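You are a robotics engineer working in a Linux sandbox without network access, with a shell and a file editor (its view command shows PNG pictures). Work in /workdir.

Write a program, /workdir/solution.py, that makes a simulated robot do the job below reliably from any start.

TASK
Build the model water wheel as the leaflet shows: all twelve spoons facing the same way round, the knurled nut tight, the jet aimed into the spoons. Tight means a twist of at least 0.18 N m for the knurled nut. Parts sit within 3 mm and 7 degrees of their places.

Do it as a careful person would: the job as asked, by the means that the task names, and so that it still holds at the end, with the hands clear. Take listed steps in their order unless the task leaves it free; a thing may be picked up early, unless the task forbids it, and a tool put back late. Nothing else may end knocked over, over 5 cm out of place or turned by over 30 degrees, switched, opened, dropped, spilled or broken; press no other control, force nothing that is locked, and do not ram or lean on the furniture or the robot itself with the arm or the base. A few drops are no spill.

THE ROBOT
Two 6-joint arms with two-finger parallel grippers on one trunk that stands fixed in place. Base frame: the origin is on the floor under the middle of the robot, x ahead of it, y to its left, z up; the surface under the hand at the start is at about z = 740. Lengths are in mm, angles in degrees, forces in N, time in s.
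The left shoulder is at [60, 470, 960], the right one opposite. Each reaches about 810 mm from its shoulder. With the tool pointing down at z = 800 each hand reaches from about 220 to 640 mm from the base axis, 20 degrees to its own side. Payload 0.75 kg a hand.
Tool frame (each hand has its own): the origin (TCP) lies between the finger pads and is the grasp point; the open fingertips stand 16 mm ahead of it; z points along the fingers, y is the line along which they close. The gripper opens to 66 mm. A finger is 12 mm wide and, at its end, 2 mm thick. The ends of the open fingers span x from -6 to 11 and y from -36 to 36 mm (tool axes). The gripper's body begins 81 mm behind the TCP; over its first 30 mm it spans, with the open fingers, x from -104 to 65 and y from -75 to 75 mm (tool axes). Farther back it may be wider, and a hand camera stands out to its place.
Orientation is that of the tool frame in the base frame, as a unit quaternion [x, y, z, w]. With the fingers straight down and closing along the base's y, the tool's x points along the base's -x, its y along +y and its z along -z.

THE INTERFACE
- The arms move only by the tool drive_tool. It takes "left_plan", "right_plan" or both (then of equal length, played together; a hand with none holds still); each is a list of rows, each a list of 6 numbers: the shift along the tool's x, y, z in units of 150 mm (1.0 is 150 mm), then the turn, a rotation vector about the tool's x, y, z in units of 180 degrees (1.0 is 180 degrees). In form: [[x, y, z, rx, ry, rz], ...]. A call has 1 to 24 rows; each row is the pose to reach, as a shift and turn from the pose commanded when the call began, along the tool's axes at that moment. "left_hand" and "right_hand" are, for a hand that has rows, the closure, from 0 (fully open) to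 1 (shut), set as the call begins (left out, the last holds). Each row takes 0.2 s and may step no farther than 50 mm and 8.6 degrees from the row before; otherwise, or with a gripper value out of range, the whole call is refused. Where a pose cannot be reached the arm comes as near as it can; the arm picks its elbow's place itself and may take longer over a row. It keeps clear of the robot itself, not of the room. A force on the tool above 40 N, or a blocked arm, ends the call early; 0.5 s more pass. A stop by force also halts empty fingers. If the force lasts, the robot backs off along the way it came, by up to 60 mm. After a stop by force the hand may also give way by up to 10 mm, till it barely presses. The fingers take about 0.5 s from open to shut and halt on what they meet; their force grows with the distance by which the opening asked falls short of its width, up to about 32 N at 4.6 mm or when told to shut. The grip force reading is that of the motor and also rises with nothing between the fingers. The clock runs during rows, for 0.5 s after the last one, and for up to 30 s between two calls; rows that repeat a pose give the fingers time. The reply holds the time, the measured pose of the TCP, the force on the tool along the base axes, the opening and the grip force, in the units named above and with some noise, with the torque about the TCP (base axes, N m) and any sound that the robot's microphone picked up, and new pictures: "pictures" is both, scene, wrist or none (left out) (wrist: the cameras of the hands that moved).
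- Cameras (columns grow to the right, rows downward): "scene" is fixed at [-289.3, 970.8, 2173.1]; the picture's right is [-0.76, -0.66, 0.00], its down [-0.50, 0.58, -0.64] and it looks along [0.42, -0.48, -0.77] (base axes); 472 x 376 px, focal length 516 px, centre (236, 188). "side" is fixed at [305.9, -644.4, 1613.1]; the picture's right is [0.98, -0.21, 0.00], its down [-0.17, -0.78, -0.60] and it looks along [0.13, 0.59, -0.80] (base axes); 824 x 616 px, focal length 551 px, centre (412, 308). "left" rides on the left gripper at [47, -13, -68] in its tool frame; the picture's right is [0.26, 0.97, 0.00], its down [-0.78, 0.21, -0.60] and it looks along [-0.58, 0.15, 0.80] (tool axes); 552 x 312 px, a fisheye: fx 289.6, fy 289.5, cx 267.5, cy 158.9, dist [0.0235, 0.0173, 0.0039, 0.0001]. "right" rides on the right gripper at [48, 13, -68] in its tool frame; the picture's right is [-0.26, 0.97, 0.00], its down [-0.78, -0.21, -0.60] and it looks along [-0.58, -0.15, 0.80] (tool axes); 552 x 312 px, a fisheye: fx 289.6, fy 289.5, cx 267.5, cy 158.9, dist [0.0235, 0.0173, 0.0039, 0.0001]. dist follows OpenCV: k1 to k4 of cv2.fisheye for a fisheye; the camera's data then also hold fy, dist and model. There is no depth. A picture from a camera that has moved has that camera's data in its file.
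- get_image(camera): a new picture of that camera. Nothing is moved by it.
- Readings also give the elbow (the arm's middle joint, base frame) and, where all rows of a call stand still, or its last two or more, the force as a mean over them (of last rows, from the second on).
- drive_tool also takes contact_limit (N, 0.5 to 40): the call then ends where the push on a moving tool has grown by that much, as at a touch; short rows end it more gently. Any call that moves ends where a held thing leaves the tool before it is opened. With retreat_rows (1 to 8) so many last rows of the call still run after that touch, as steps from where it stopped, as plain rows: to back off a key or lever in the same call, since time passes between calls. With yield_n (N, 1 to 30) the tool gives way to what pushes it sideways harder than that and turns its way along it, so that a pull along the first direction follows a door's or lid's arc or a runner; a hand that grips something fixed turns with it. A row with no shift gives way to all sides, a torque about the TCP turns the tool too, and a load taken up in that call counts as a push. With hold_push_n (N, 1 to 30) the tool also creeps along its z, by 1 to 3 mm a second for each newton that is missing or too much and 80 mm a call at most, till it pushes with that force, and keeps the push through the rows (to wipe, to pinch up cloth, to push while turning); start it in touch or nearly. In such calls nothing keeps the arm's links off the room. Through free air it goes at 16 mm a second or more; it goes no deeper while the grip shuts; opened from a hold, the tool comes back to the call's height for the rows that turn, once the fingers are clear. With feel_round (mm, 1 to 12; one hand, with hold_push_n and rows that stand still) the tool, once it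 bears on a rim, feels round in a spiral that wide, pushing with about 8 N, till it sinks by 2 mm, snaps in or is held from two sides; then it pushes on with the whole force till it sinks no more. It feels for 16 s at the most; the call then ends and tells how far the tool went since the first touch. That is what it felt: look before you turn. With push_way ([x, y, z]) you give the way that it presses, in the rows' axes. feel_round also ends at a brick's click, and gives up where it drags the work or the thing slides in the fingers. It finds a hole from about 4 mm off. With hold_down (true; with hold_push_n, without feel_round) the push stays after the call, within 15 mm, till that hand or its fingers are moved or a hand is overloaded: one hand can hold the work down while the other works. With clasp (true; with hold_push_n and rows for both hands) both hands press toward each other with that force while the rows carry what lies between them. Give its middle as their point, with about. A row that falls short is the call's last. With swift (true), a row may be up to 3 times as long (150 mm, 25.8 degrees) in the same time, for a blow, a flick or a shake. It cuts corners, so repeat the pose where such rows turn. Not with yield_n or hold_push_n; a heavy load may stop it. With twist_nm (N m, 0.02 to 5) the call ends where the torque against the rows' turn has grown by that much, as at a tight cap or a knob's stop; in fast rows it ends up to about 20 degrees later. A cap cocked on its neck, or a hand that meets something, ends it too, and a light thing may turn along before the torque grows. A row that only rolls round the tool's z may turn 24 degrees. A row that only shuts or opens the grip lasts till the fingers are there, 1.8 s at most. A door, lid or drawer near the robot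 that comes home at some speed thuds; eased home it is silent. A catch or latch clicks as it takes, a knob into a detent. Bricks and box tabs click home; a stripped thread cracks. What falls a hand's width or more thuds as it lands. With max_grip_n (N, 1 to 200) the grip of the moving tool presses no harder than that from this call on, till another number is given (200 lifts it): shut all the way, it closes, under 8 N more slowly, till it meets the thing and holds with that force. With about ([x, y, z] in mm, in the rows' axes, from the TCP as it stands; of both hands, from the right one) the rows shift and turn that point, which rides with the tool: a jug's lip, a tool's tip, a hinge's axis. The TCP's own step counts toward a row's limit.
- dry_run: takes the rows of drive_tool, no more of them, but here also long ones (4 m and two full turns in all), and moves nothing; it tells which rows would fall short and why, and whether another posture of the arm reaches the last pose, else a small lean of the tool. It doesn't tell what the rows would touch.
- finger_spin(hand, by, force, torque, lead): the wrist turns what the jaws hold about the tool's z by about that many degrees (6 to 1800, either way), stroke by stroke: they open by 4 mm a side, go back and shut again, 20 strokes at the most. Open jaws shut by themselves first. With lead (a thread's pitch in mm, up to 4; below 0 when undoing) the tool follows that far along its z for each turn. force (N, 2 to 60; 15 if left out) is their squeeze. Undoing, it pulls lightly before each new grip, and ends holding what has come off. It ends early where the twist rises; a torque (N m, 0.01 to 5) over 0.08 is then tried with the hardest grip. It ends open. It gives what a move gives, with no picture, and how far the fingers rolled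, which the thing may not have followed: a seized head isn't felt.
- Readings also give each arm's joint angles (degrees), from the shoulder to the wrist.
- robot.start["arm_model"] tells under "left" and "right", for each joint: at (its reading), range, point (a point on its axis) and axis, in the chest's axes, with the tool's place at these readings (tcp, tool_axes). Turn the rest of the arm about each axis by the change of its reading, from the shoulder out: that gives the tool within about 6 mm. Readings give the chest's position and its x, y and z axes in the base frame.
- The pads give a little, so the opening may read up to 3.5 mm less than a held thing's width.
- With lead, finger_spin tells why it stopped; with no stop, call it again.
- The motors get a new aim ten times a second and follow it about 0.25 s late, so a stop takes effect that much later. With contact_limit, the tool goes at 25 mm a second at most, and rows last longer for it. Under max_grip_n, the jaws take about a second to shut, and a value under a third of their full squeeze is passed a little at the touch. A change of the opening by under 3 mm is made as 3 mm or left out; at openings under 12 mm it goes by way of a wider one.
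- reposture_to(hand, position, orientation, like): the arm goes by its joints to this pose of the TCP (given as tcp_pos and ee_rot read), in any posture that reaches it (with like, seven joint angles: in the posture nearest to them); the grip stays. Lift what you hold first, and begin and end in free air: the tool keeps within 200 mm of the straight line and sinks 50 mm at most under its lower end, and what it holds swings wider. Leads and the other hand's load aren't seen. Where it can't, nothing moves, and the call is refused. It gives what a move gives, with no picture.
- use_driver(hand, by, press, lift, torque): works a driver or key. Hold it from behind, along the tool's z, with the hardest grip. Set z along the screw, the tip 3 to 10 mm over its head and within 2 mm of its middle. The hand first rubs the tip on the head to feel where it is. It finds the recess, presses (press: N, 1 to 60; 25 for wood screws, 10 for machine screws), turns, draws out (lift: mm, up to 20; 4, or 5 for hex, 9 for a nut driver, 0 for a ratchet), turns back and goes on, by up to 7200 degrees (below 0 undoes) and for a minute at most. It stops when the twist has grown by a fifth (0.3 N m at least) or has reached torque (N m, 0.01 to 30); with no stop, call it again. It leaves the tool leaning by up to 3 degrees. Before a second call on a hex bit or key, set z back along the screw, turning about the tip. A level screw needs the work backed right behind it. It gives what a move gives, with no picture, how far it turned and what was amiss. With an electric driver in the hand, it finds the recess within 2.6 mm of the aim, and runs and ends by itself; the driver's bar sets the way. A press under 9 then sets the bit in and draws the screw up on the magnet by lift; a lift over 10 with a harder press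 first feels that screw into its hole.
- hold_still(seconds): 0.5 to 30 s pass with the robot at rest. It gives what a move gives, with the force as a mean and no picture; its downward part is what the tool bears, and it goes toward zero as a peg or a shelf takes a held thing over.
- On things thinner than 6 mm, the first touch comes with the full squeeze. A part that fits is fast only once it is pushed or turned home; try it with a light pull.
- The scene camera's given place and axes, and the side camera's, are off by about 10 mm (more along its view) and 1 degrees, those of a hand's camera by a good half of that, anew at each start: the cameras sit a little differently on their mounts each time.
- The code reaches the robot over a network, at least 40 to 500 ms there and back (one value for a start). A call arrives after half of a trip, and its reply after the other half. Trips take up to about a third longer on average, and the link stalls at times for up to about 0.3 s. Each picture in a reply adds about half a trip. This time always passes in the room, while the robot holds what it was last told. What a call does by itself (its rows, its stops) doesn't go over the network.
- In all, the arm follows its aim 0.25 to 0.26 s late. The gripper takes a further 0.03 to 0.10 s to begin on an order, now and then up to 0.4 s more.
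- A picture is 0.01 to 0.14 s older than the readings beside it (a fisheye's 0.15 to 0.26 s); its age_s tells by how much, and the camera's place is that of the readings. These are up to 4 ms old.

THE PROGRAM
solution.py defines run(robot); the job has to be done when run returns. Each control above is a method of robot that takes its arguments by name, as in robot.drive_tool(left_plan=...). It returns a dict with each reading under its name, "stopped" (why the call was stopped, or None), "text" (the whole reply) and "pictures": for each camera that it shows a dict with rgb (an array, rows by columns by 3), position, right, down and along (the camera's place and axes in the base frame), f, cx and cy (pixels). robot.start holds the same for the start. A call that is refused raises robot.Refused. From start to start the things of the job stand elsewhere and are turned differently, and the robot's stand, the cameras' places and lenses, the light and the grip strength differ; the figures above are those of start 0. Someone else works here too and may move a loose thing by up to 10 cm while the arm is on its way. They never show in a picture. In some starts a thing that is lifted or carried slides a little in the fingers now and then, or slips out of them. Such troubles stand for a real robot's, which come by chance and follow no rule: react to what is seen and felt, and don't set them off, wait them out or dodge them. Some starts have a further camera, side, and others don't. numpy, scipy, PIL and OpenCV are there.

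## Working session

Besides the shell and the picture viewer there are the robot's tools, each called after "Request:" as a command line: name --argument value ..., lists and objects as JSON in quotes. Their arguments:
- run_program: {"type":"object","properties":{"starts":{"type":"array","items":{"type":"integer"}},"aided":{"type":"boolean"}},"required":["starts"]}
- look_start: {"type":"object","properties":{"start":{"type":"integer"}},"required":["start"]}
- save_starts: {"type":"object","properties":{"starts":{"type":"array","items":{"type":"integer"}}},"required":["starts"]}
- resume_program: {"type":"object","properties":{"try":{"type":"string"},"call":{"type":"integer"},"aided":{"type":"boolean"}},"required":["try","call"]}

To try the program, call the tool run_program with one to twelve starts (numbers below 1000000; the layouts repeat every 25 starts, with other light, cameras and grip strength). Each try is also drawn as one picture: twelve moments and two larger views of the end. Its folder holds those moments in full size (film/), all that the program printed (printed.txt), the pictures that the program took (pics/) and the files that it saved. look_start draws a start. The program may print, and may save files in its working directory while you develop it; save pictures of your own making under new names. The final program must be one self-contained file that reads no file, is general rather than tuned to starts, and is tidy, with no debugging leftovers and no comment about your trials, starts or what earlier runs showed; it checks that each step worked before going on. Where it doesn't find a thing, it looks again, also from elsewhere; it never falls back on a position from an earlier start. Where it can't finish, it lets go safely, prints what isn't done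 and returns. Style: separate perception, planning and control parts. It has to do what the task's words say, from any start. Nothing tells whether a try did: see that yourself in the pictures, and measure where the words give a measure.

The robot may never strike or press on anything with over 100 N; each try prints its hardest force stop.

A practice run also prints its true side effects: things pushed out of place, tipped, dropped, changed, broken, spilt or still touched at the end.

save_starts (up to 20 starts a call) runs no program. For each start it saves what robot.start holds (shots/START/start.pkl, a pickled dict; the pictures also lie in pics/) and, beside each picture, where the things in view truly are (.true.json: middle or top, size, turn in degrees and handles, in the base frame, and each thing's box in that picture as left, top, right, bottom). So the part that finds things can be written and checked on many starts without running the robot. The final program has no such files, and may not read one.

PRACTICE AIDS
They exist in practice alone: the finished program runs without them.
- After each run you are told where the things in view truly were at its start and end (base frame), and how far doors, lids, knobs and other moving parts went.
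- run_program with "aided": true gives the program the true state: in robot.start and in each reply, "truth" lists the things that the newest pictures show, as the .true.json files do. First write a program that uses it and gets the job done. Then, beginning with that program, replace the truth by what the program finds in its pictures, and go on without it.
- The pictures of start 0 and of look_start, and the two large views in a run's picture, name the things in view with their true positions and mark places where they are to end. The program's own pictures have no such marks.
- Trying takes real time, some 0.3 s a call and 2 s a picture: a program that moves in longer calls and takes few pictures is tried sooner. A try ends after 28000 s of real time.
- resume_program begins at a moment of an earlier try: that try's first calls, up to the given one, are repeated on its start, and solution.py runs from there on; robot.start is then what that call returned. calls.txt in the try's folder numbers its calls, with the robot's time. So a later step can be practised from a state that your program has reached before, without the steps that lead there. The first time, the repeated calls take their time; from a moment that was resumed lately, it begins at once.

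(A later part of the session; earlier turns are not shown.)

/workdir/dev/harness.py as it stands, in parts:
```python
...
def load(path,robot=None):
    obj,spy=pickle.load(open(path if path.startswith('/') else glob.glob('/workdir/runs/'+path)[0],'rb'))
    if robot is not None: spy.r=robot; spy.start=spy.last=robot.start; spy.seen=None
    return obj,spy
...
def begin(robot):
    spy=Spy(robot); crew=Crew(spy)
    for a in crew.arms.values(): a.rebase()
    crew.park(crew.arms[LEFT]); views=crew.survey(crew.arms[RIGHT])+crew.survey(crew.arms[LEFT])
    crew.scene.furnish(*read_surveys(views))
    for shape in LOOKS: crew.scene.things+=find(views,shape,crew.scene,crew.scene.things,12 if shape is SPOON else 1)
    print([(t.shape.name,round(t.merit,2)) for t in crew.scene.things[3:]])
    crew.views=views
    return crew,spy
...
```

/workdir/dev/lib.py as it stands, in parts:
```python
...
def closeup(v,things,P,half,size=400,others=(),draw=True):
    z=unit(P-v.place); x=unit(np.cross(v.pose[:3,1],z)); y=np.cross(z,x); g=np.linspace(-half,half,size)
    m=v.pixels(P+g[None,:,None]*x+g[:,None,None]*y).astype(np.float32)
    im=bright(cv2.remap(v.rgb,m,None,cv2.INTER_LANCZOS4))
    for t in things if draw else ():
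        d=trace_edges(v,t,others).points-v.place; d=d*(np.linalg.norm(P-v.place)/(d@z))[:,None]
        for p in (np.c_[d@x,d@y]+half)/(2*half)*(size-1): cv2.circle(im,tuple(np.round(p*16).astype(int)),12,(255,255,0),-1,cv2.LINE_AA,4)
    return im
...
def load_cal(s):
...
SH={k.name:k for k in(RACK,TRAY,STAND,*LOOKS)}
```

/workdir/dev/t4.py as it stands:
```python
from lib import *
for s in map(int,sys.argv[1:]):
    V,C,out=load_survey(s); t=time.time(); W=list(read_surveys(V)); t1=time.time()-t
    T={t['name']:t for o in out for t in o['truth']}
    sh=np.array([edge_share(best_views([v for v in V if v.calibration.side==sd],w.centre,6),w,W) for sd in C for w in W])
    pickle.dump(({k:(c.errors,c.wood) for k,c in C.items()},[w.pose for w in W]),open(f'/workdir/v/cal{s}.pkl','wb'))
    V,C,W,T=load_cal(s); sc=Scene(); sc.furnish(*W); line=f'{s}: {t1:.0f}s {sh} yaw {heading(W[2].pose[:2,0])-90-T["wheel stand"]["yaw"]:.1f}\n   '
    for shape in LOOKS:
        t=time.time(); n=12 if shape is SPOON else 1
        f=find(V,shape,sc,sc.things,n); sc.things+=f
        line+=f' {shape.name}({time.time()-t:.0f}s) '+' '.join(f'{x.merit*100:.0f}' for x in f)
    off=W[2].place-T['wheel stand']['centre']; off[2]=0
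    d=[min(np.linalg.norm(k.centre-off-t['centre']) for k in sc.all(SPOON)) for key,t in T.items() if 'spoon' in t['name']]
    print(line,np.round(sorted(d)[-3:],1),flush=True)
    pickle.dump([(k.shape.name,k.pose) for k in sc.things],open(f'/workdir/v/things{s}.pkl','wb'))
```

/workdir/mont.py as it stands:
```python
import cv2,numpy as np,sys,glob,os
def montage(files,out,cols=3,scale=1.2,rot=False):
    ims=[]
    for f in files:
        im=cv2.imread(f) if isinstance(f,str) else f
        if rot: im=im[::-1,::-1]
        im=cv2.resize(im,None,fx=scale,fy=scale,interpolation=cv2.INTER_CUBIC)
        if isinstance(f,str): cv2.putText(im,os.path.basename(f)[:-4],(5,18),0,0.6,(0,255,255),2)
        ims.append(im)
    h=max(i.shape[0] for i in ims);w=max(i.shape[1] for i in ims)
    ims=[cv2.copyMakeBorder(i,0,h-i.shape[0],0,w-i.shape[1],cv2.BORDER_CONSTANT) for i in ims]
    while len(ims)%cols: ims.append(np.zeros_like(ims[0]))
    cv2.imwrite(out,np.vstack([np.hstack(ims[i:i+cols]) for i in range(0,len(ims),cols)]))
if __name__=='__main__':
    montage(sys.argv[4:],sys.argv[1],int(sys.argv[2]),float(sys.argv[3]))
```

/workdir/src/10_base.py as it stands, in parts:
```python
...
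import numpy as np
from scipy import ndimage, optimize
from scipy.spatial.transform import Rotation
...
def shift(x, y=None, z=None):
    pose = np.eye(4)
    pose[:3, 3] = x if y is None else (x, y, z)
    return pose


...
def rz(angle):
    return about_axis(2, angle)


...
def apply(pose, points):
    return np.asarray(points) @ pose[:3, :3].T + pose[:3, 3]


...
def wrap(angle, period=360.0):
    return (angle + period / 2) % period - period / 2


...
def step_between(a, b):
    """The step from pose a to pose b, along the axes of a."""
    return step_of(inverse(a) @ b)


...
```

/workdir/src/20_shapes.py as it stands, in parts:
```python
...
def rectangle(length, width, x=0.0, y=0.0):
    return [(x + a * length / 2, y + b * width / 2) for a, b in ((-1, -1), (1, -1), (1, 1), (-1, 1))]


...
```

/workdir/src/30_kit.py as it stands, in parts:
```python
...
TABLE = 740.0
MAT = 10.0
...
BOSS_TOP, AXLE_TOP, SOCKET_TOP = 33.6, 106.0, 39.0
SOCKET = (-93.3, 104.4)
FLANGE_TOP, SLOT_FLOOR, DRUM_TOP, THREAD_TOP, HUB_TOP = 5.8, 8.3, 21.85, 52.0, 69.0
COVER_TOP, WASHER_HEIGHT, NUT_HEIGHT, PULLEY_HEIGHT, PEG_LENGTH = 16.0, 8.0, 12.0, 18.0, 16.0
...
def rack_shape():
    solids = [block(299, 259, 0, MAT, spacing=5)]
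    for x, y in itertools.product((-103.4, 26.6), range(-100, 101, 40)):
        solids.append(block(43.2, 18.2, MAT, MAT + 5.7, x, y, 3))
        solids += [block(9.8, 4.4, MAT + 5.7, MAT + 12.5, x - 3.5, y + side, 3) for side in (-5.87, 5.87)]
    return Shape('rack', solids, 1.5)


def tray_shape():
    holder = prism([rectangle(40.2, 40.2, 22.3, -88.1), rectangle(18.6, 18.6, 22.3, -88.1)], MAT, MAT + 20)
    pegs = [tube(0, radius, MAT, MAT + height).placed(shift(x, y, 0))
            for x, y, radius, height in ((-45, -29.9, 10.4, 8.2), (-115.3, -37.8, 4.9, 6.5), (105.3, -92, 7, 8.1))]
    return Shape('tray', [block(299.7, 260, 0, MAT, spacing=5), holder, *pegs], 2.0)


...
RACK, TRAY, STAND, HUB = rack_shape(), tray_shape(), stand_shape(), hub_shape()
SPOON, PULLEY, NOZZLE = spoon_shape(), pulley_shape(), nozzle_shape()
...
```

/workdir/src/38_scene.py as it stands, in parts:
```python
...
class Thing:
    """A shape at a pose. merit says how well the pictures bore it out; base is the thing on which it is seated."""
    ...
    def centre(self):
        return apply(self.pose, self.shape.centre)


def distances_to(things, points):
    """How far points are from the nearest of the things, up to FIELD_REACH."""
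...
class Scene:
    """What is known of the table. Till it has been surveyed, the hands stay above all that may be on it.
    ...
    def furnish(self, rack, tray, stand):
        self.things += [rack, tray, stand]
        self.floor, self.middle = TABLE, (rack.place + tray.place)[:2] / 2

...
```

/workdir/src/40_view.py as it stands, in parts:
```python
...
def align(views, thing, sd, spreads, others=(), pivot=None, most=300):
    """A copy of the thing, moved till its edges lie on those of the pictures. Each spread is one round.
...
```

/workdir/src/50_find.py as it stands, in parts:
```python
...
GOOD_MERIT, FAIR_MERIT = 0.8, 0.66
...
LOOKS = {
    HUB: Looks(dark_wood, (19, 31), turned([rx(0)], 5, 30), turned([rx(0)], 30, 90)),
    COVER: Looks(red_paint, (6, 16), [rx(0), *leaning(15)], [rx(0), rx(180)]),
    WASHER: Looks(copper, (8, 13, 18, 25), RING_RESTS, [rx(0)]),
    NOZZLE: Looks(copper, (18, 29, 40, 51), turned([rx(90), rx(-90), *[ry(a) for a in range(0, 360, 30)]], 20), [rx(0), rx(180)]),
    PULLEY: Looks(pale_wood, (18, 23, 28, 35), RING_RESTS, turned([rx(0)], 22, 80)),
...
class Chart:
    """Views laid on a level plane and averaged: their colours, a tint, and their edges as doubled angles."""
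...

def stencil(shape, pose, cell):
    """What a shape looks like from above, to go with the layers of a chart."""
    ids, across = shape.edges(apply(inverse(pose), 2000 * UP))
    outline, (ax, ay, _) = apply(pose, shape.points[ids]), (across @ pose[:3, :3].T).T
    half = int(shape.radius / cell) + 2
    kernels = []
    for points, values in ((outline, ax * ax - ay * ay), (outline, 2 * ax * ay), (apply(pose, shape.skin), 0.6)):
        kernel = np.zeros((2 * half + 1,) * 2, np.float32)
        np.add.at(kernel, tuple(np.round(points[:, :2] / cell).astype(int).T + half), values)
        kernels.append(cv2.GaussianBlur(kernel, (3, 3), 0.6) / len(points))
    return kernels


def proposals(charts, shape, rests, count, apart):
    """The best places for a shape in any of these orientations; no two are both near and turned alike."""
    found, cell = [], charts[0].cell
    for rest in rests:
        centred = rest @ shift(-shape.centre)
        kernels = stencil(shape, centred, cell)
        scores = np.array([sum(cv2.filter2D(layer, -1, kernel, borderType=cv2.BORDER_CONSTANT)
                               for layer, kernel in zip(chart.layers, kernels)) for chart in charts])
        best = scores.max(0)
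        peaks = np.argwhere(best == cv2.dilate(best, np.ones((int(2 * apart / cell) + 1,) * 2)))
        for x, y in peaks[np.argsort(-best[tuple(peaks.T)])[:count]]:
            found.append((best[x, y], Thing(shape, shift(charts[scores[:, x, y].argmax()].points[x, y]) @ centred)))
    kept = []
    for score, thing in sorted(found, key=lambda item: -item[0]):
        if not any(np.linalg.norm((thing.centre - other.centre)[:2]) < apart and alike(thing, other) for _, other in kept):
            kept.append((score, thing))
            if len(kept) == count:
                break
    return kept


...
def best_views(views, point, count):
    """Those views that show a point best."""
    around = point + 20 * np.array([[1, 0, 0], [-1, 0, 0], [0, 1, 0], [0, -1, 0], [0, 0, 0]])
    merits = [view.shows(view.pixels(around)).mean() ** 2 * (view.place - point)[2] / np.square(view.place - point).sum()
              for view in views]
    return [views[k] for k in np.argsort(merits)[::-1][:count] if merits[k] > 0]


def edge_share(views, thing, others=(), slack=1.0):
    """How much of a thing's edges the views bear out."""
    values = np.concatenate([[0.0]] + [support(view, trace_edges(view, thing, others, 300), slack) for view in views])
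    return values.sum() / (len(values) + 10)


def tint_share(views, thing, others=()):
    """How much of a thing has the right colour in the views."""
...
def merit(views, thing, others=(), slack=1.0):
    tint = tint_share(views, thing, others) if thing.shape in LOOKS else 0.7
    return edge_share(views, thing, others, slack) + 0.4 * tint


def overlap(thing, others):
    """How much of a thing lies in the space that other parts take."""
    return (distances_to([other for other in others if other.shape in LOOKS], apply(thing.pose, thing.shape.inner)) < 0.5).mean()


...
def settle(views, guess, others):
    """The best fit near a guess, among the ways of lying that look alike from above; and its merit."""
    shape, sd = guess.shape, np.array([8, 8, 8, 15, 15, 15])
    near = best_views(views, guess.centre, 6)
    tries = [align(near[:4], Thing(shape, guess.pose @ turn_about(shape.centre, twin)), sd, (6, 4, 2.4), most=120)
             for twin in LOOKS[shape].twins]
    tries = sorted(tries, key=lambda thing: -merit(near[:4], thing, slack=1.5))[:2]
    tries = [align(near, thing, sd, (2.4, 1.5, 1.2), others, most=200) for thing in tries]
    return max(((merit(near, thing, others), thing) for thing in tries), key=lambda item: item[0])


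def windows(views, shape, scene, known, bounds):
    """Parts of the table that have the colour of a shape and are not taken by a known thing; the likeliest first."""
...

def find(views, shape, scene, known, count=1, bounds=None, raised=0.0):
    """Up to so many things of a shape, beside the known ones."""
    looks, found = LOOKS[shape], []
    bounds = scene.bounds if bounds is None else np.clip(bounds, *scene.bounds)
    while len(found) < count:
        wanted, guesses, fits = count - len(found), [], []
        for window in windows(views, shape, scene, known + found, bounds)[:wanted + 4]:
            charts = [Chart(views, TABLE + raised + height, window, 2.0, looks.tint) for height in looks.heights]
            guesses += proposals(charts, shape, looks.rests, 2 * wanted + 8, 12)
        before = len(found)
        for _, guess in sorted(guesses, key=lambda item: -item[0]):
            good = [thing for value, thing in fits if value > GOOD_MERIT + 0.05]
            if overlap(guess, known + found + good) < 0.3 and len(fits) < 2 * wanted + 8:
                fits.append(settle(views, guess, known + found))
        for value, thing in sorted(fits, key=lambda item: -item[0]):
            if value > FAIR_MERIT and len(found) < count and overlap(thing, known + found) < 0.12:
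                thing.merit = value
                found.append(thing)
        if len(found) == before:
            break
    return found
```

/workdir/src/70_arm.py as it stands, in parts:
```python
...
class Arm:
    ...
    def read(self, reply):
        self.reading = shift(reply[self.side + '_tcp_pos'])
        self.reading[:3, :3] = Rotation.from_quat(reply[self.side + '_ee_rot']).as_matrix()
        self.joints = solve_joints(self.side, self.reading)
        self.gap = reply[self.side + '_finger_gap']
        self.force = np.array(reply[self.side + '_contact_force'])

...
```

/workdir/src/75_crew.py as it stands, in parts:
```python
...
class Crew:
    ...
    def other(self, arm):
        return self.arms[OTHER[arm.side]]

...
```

View /workdir/v/a.png

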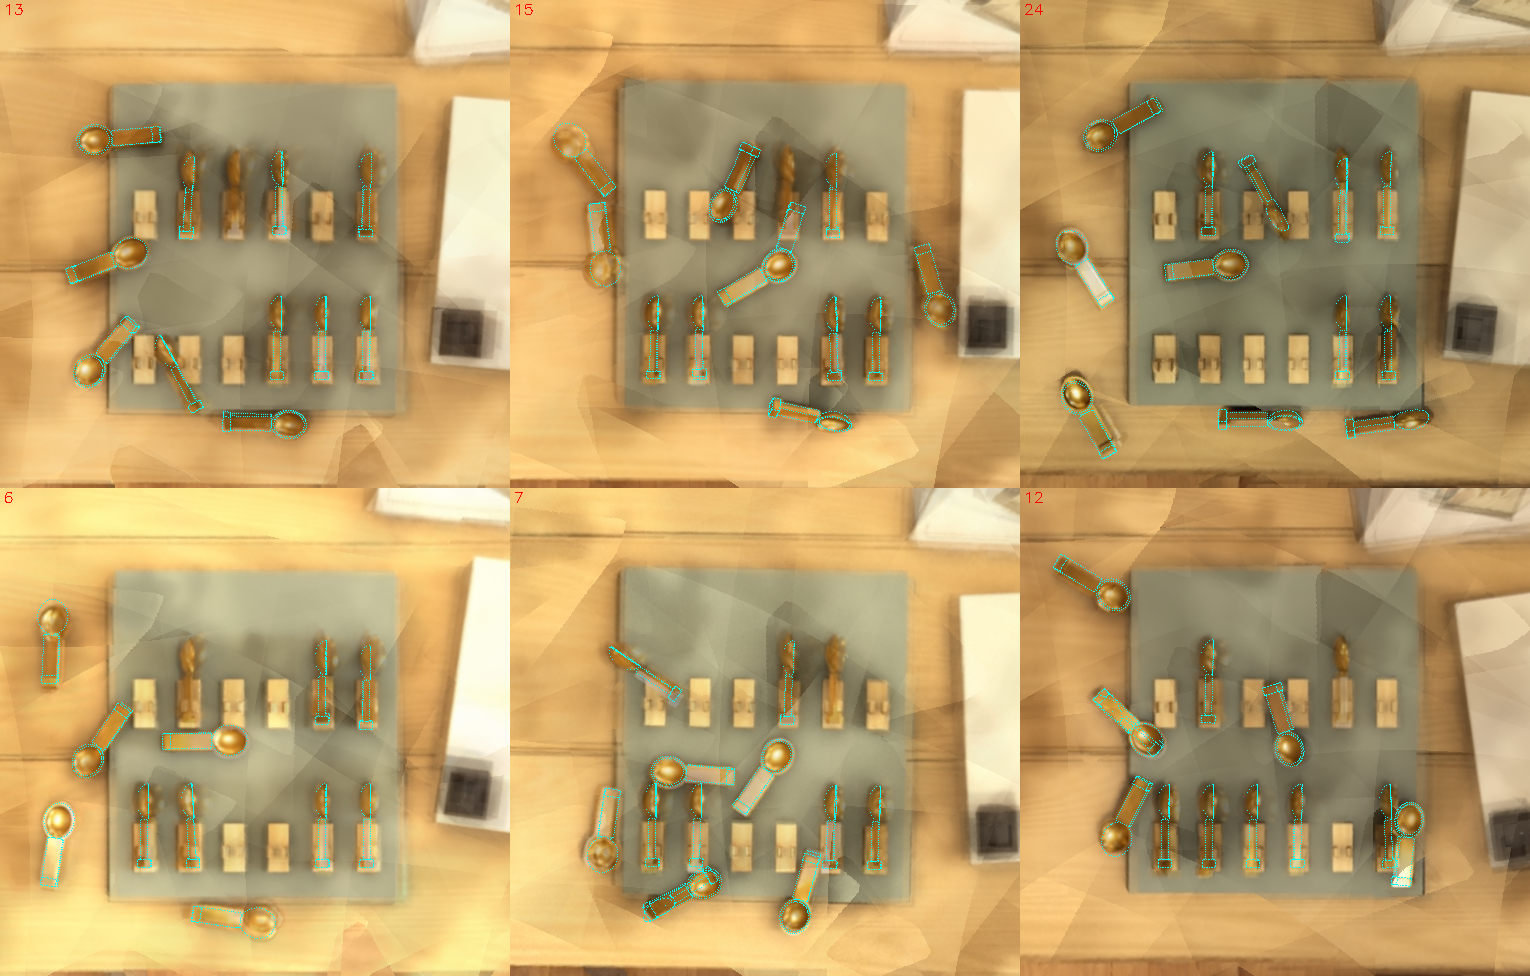

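```bash
cd /workdir/dev; export OMP_NUM_THREADS=1 OPENBLAS_NUM_THREADS=1; cat > an16.py <<'EOF'
from lib import *
rows=[]; foot={}
for s in range(25):
    try: K=[Thing(SH[n],p) for n,p in pickle.load(open(f'/workdir/v/things{s}.pkl','rb'))]
    except Exception as e: print('no',s); continue
    sc=Scene(); sc.furnish(*K[:3]); sc.things+=K[3:]
    for t in K[3:]:
        P=apply(t.pose,t.shape.skin); f=min((P[:,2]-TABLE).min(),distances_to([k for k in K if k is not t],P).min()); foot.setdefault(t.shape.name,[]).append((round(float(f),1),s))
        if t.shape is SPOON:
            st=step_between(K[0].pose,t.pose)
            if abs(st[3:]).max()<10 and abs(st[2]-23)<4: rows.append(np.r_[st[0]+130*(st[0]<-50),wrap(st[1]-20,40),st[2:]])
print(len(rows),np.median(rows,0),np.std(rows,0))
for k,v in foot.items(): v.sort(); print(k,v[:5],np.median([a for a,b in v]),v[-5:])
EOF
python3 an16.py; python3 - <<'EOF'
import cProfile,pstats
from lib import *
V,C,W,T=load_cal(14); sc=Scene(); sc.furnish(*W)
for sh in (HUB,COVER,WASHER): sc.things+=find(V,sh,sc,sc.things)
cProfile.run('find(V,NOZZLE,sc,sc.things);find(V,SPOON,sc,sc.things,12)','/tmp/p'); pstats.Stats('/tmp/p').sort_stats('cumtime').print_stats(14)
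EOF
```

```text
97 [ 8.36  0.11 24.26 -1.01  0.04 -0.34] [1.37 0.53 0.96 1.05 1.38 0.74]
hub [(-0.9, 11), (-0.9, 13), (-0.9, 22), (-0.8, 17), (-0.5, 3)] -0.3 [(0.1, 5), (0.1, 23), (0.3, 8), (0.4, 6), (0.6, 10)]
cover [(-4.7, 4), (-4.3, 2), (-4.2, 11), (-4.1, 16), (-4.0, 0)] -0.8 [(-0.3, 22), (-0.3, 24), (-0.1, 14), (-0.1, 19), (-0.0, 18)]
washer [(-3.0, 3), (-1.3, 2), (-1.3, 20), (-1.1, 14), (-1.1, 15)] -0.6 [(0.5, 8), (0.5, 22), (0.7, 17), (0.9, 10), (1.2, 9)]
nozzle [(-17.5, 12), (-17.2, 16), (-0.7, 18), (-0.0, 9), (-0.0, 13)] 2.5 [(2.8, 17), (2.9, 20), (3.7, 14), (3.7, 21), (15.0, 23)]
pulley [(-0.5, 10), (-0.4, 17), (-0.1, 22), (-0.0, 8), (-0.0, 14)] 0.6 [(0.7, 13), (0.7, 19), (0.8, 4), (0.9, 1), (0.9, 12)]
spoon [(-16.9, 12), (-12.1, 7), (-8.6, 15), (-6.9, 17), (-6.8, 6)] -0.6 [(0.7, 19), (0.7, 22), (0.8, 7), (1.0, 16), (2.2, 22)]
nut [(-0.8, 4), (-0.8, 23), (-0.5, 11), (-0.5, 13), (-0.5, 14)] 0.1 [(0.5, 18), (0.6, 6), (0.8, 7), (1.4, 2), (1.4, 20)]
Tue Dec 29 17:09:47 2026    /tmp/p

         4253176 function calls (4252672 primitive calls) in 35.305 seconds

   Ordered by: cumulative time
   List reduced from 281 to 14 due to restriction <14>

   ncalls  tottime  percall  cumtime  percall filename:lineno(function)
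        1    0.000    0.000   35.307   35.307 {built-in method builtins.exec}
        1    0.000    0.000   35.307   35.307 <string>:1(<module>)
        2    0.011    0.006   35.307   17.653 /workdir/src/50_find.py:200(find)
       12    0.273    0.023   25.463    2.122 /workdir/src/50_find.py:99(proposals)
    23940    0.155    0.000   22.840    0.001 {built-in method builtins.sum}
    35280    0.022    0.000   22.686    0.001 /workdir/src/50_find.py:105(<genexpr>)
    26460   22.663    0.001   22.663    0.001 {filter2D}
       42    0.005    0.000    7.324    0.174 /workdir/src/50_find.py:172(settle)
      232    0.034    0.000    5.252    0.023 /workdir/src/40_view.py:189(align)
     4384    0.195    0.000    4.055    0.001 /workdir/src/40_view.py:134(trace_edges)
     6400    0.670    0.000    3.456    0.001 /workdir/src/20_shapes.py:211(edges)
     9933    0.926    0.000    2.688    0.000 /workdir/src/20_shapes.py:196(hides)
       59    0.336    0.006    2.247    0.038 /workdir/src/50_find.py:60(__init__)
      232    0.001    0.000    1.997    0.009 /workdir/src/50_find.py:149(merit)
```

```bash
cd /workdir; python3 - <<'EOF'
import re
def sub(f,a,b,n=1):
    s=open(f).read(); assert s.count(a)>=1,(f,a); open(f,'w').write(s.replace(a,b) if n==0 else s.replace(a,b,n))
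sub('src/10_base.py','from scipy import ndimage, optimize','from scipy import fft, ndimage, optimize')
f='src/50_find.py'
sub(f,'''    half = int(shape.radius / cell) + 2
    kernels = []
''','''    kernels = []
''')
sub(f,'def stencil(shape, pose, cell):','def stencil(shape, pose, cell, half):')
sub(f,'''    found, cell = [], charts[0].cell
    for rest in rests:
        centred = rest @ shift(-shape.centre)
        kernels = stencil(shape, centred, cell)
        scores = np.array([sum(cv2.filter2D(layer, -1, kernel, borderType=cv2.BORDER_CONSTANT)
                               for layer, kernel in zip(chart.layers, kernels)) for chart in charts])
''','''    found, cell, (rows, cols) = [], charts[0].cell, charts[0].seen.shape
    half = int(shape.radius / cell) + 2
    size = [fft.next_fast_len(max(length, half + 1) + half, True) for length in (rows, cols)]
    spectra = fft.rfft2([chart.layers for chart in charts], size)
    for rest in rests:
        centred = rest @ shift(-shape.centre)
        product = spectra * fft.rfft2(stencil(shape, centred, cell, half), size).conj()
        scores = np.roll(fft.irfft2(product.sum(1), size), half, (1, 2))[:, :rows, :cols]
''')
sub(f,'''    return (distances_to([other for other in others if other.shape in LOOKS], apply(thing.pose, thing.shape.inner)) < 0.5).mean()
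''','''    parts = [other for other in others if other.shape in LOOKS]
    return (distances_to(parts, apply(thing.pose, thing.shape.inner)) < 1.0).mean()


def unrest(thing, others):
    """What speaks against a loose thing's pose: that it hangs in the air, or is sunk into what it lies on."""
    points = apply(thing.pose, thing.shape.skin)
    gap = min(points[:, 2].min() - TABLE, distances_to(others, points).min())
    return 0.025 * np.clip(max(gap - 3, -gap - 1.5), 0, 8)
''')
sub(f,'''    """The best fit near a guess, among the ways of lying that look alike from above; and its merit."""''','''    """The best fit near a guess, among the ways of lying that look alike from above."""''')
sub(f,'''    tries = sorted(tries, key=lambda thing: -merit(near[:4], thing, slack=1.5))[:2]
    tries = [align(near, thing, sd, (2.4, 1.5, 1.2), others, most=200) for thing in tries]
    return max(((merit(near, thing, others), thing) for thing in tries), key=lambda item: item[0])
''','''    tries = sorted(tries, key=lambda thing: 0.5 * unrest(thing, others) - merit(near[:4], thing, slack=1.5))[:2]
    tries = [align(near, thing, sd, (2.4, 1.5, 1.2), others, most=200) for thing in tries]
    for thing in tries:
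        thing.merit = merit(near, thing, others) - unrest(thing, others)
    return best_of(tries)


def best_of(things):
    return max(things, key=lambda thing: thing.merit)


def homes(shape, scene, bounds):
    """The places within bounds at which the kit keeps things of a shape."""
    things = [Thing(shape, mat.pose @ pose) for mat in scene.things for pose in HOMES.get((shape, mat.shape), ())]
    return [thing for thing in things if ((thing.centre[:2] > bounds[0]) & (thing.centre[:2] < bounds[1])).all()]
''')
s=open(f).read(); i=s.index('def find(views')
s=s[:i]+'''def find(views, shape, scene, count=1, bounds=None, raised=0.0):
    """Up to so many things of a shape that the scene does not have yet. They may lie raised above the table."""
    looks, known, found = LOOKS[shape], scene.things, []
    bounds = scene.bounds if bounds is None else np.clip(bounds, *scene.bounds)
    fits = [settle(views, guess, known) for guess in homes(shape, scene, bounds) if overlap(guess, known) < 0.3]
    while len(found) < count:
        wanted, guesses, tried = count - len(found), [], 0
        for window in windows(views, shape, scene, known + found, bounds)[:wanted + 4]:
            charts = [Chart(views, TABLE + raised + height, window, 2.0, looks.tint) for height in looks.heights]
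            guesses += proposals(charts, shape, looks.rests, 2 * wanted + 8, 12)
        for _, guess in sorted(guesses, key=lambda item: -item[0]):
            good = [thing for thing in fits if thing.merit > GOOD_MERIT + 0.05]
            if tried < 2 * wanted + 8 and overlap(guess, known + found + good) < 0.3:
                fits.append(settle(views, guess, known + found))
                tried += 1
        for thing in sorted(fits, key=lambda fit: -fit.merit):
            if thing.merit > FAIR_MERIT and len(found) < count and overlap(thing, known + found) < 0.15:
                found.append(thing)
        if len(found) == count - wanted:
            break
        fits = []
    return found
'''
open(f,'w').write(s)
f='src/30_kit.py'
sub(f,"SOCKET = (-93.3, 104.4)\n","SOCKET, HOLDER = (-93.3, 104.4), (22.3, -88.1)\nCRADLES = list(itertools.product((-103.4, 26.6), range(-100, 101, 40)))\n")
sub(f,"for x, y in itertools.product((-103.4, 26.6), range(-100, 101, 40)):","for x, y in CRADLES:")
sub(f,"rectangle(40.2, 40.2, 22.3, -88.1), rectangle(18.6, 18.6, 22.3, -88.1)","rectangle(40.2, 40.2, *HOLDER), rectangle(18.6, 18.6, *HOLDER)")
open(f,'a').write('''
# Where the kit keeps parts, by their shape and that of the mat.
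HOMES = {(SPOON, RACK): [shift(x - 18.2, y, MAT + 14) for x, y in CRADLES],
         (NOZZLE, TRAY): [shift(*HOLDER, MAT + 20) @ rz(yaw) for yaw in range(0, 360, 90)]}
''')
sub('dev/t4.py','find(V,shape,sc,sc.things,n)','find(V,shape,sc,n)')
sub('dev/harness.py','find(views,shape,crew.scene,crew.scene.things,12','find(views,shape,crew.scene,12')
EOF
cd dev; cat > t7.py <<'EOF'
from lib import *
for s in map(int,sys.argv[1:]):
    V,C,W,T=load_cal(s); sc=Scene(); sc.furnish(*W); line=f'{s}:'; t=time.time()
    for shape in LOOKS:
        f=find(V,shape,sc,12 if shape is SPOON else 1); sc.things+=f
        line+=f' {shape.name[:3]} '+' '.join(f'{x.merit*100:.0f}' for x in (f if shape is not SPOON else f[-4:]))+(f' n={len(f)}' if shape is SPOON else '')
    S=np.array([k.centre for k in sc.all(SPOON)]); Q=np.array([t['centre'] for key,t in T.items() if 'spoon' in t['name']])
    near=lambda off: (Q+off)[:,None]-S[None]; off=np.zeros(3)
    for _ in range(3): D=near(off); off-=np.median(D[np.arange(len(Q)),np.linalg.norm(D,axis=2).argmin(1)],0)
    print(line,np.round(sorted(np.linalg.norm(near(off),axis=2).min(1))[-2:],1),f'{time.time()-t:.0f}s',flush=True)
    pickle.dump([(k.shape.name,k.pose) for k in sc.things],open(f'/workdir/v/things{s}.pkl','wb'))
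EOF
export OMP_NUM_THREADS=1 OPENBLAS_NUM_THREADS=1; (python3 t7.py $(seq 0 12) > /tmp/t4a.txt 2>&1 &) ; python3 t7.py $(seq 13 24) > /tmp/t4b.txt 2>&1; sleep 45; cat /tmp/t4a.txt /tmp/t4b.txt; python3 an16.py
```

```text
0: hub 99 cov 109 was 111 noz 91 pul 87 spo 92 92 90 76 n=12 nut 105 [2.1 2.6] 24s
1: hub 96 cov 115 was 105 noz 103 pul 93 spo 91 90 89 85 n=12 nut 106 [2.  3.1] 24s
2: hub 95 cov 106 was 98 noz 102 pul 91 spo 92 92 91 80 n=12 nut 99 [2.  2.2] 22s
3: hub 95 cov 109 was 97 noz 89 pul 87 spo 85 85 84 77 n=12 nut 100 [2.9 3.5] 23s
4: hub 100 cov 110 was 105 noz 99 pul 87 spo 90 89 86 68 n=12 nut 114 [2.6 3.6] 20s
5: hub 96 cov 113 was 110 noz 102 pul 90 spo 87 85 85 80 n=12 nut 109 [2.1 2.5] 21s
6: hub 91 cov 110 was 106 noz 100 pul 84 spo 79 77 76 71 n=10 nut 97 [40.3 56.6] 27s
7: hub 97 cov 116 was 112 noz 103 pul 91 spo 83 78 74 73 n=12 nut 107 [3.8 6.9] 21s
8: hub 96 cov 113 was 119 noz 98 pul 90 spo 96 95 95 92 n=11 nut 103 [ 1.5 40. ] 25s
9: hub 98 cov 106 was 102 noz 86 pul 79 spo 82 81 79 75 n=12 nut 105 [2.4 2.8] 23s
10: hub 91 cov 118 was 108 noz  pul 87 spo 89 88 83 74 n=12 nut 94 [2.7 6.3] 23s
11: hub 99 cov 108 was 109 noz 104 pul 93 spo 89 89 86 72 n=12 nut 102 [3.1 3.4] 21s
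12: hub 95 cov 106 was 103 noz 93 pul 90 spo 85 84 81 74 n=12 nut 103 [3.  6.1] 20s
13: hub 88 cov 106 was 97 noz 93 pul 83 spo 86 86 81 68 n=10 nut 98 [41.4 80.4] 25s
14: hub 95 cov 110 was 110 noz 87 pul 82 spo 93 93 89 88 n=12 nut 116 [2.3 3.4] 21s
15: hub 98 cov 113 was 113 noz 98 pul 82 spo 88 84 78 67 n=11 nut 101 [ 2.5 40.4] 24s
16: hub 95 cov 109 was 102 noz 97 pul 93 spo 83 82 81 81 n=12 nut 98 [3.4 3.4] 21s
17: hub 97 cov 108 was 104 noz 85 pul 88 spo 89 85 80 72 n=12 nut 107 [3.5 4.6] 24s
18: hub 94 cov 113 was 109 noz 97 pul 92 spo 91 90 86 82 n=12 nut 113 [1.9 7. ] 21s
19: hub 99 cov 117 was 111 noz 99 pul 100 spo 90 85 77 77 n=12 nut 110 [2.7 4.3] 21s
20: hub 94 cov 111 was 109 noz 98 pul 98 spo 93 93 92 78 n=12 nut 102 [1.6 5.4] 22s
21: hub 98 cov 116 was 104 noz 99 pul 88 spo 89 88 87 71 n=12 nut 100 [3.2 8.2] 23s
22: hub 98 cov 121 was 101 noz 105 pul 82 spo 88 87 86 78 n=12 nut 112 [2.3 2.5] 22s
23: hub 100 cov 98 was 120 noz 74 pul 93 spo 82 80 79 68 n=12 nut 112 [2.8 5.7] 21s
24: hub 98 cov 113 was 104 noz 93 pul 95 spo 89 89 73 70 n=11 nut 108 [ 8.  78.8] 25s
105 [ 8.35  0.13 24.29 -0.97  0.06 -0.33] [1.42 0.47 0.89 1.02 1.36 0.7 ]
hub [(-0.9, 13), (-0.9, 22), (-0.8, 11), (-0.8, 17), (-0.5, 0)] -0.3 [(0.1, 9), (0.1, 23), (0.2, 8), (0.3, 6), (0.5, 10)]
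cover [(-1.2, 4), (-0.9, 17), (-0.9, 23), (-0.8, 1), (-0.7, 7)] -0.5 [(-0.3, 24), (-0.1, 14), (-0.1, 19), (-0.1, 21), (-0.0, 18)]
washer [(-3.0, 3), (-1.3, 2), (-1.3, 20), (-1.1, 14), (-1.1, 15)] -0.6 [(0.5, 8), (0.5, 22), (0.7, 17), (0.9, 10), (1.2, 9)]
nozzle [(-0.7, 18), (-0.6, 16), (-0.0, 9), (-0.0, 13), (0.1, 12)] 2.4 [(2.7, 15), (2.8, 17), (2.9, 20), (3.7, 14), (3.7, 21)]
pulley [(-0.5, 10), (-0.4, 17), (-0.1, 22), (-0.0, 8), (-0.0, 14)] 0.6 [(0.7, 13), (0.7, 19), (0.8, 4), (0.9, 1), (0.9, 12)]
spoon [(-6.8, 21), (-6.8, 23), (-6.6, 13), (-6.6, 15), (-6.5, 4)] -0.6 [(0.7, 19), (0.7, 22), (0.8, 7), (1.0, 16), (2.2, 22)]
nut [(-0.8, 4), (-0.8, 23), (-0.5, 11), (-0.5, 13), (-0.5, 14)] 0.1 [(0.5, 18), (0.6, 6), (0.8, 7), (1.4, 2), (1.4, 20)]
```

```bash
cd /workdir/dev; export OMP_NUM_THREADS=1 OPENBLAS_NUM_THREADS=1; cat > t11.py <<'EOF'
from lib import *
ims=[]
for s in map(int,sys.argv[1:]):
    V,C,W,T=load_cal(s); sc=Scene(); sc.furnish(*W); Q=np.array([t['centre'] for key,t in T.items() if 'spoon' in t['name']])
    for g in homes(SPOON,sc,sc.bounds):
        there=np.linalg.norm(Q-g.centre,axis=1).min()<15 ; near=best_views(V,g.centre,6); f=settle(V,g,sc.things)
        a=align(near,g,np.array([1.5,.5,.7,1,1,1]),(2.4,1.5,1.2),sc.things)
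        if there and f.merit<0.8:
            print(s,there,f'{f.merit:.2f} unrest {unrest(f,sc.things):.2f}',step_between(g.pose,f.pose).round(0),f'tight: {edge_share(near,a,sc.things):.2f} {tint_share(near,a,sc.things):.2f}',step_between(g.pose,a.pose).round(1))
            if len(ims)<12: ims+=[closeup(v,[f],g.centre,50,250,sc.things) for v in near[:6]]
        elif not there: print('    empty',f'{f.merit:.2f} tight {merit(near,a,sc.things):.2f}')
cv2.imwrite('/workdir/v/a.png',np.vstack([np.hstack(ims[k:k+6]) for k in range(0,len(ims),6)]))
EOF
python3 t11.py 8 13 6
```

```text
    empty 0.18 tight 0.18
    empty 0.21 tight 0.19
8 True 0.65 unrest 0.08 [-1. -2. -7. -3. -8.  1.] tight: 0.63 0.75 [ 0.2 -0.1  0.3 -0.5 -0.  -0.3]
    empty 0.21 tight 0.16
    empty 0.29 tight 0.19
    empty 0.24 tight 0.17
    empty 0.29 tight 0.25
13 True 0.68 unrest 0.13 [  0.   1. -10.   3. -11.  -1.] tight: 0.66 0.75 [ 0.   0.3  0.7  0.3 -0.1 -0.3]
    empty 0.26 tight 0.17
13 True 0.71 unrest 0.03 [ 0. -3. -5. -5. -5.  2.] tight: 0.57 0.71 [ 0.6 -0.1  0.6 -0.3  0.2 -0.2]
13 True 0.64 unrest 0.01 [  -5.   -1.   -5. -179.   -4.  -13.] tight: 0.57 0.71 [ 0.5  0.2  0.  -0.   0.1 -0.4]
13 True 0.60 unrest 0.13 [ -1.   2. -21.  -2. -20.  -2.] tight: 0.59 0.77 [ 0.4  0.3  0.1 -0.3  0.1 -0.5]
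    empty 0.14 tight 0.21
    empty 0.22 tight 0.18
    empty 0.18 tight 0.17
6 True 0.71 unrest 0.00 [-4.  0. -2. -0. -4. -0.] tight: 0.66 0.55 [-0.   0.2  0.6  0.   0.1 -0.1]
6 True 0.62 unrest 0.13 [  0.   0. -10.  -2. -10.  -0.] tight: 0.64 0.59 [ 0.2  0.3 -0.4 -0.3 -0.2 -0.2]
    empty 0.20 tight 0.20
    empty 0.20 tight 0.19
6 True 0.55 unrest 0.05 [-8.  1. -6.  7. -8.  1.] tight: 0.61 0.58 [ 0.3  0.2 -0.  -0.9 -0.2 -0.2]
    empty 0.20 tight 0.21
```

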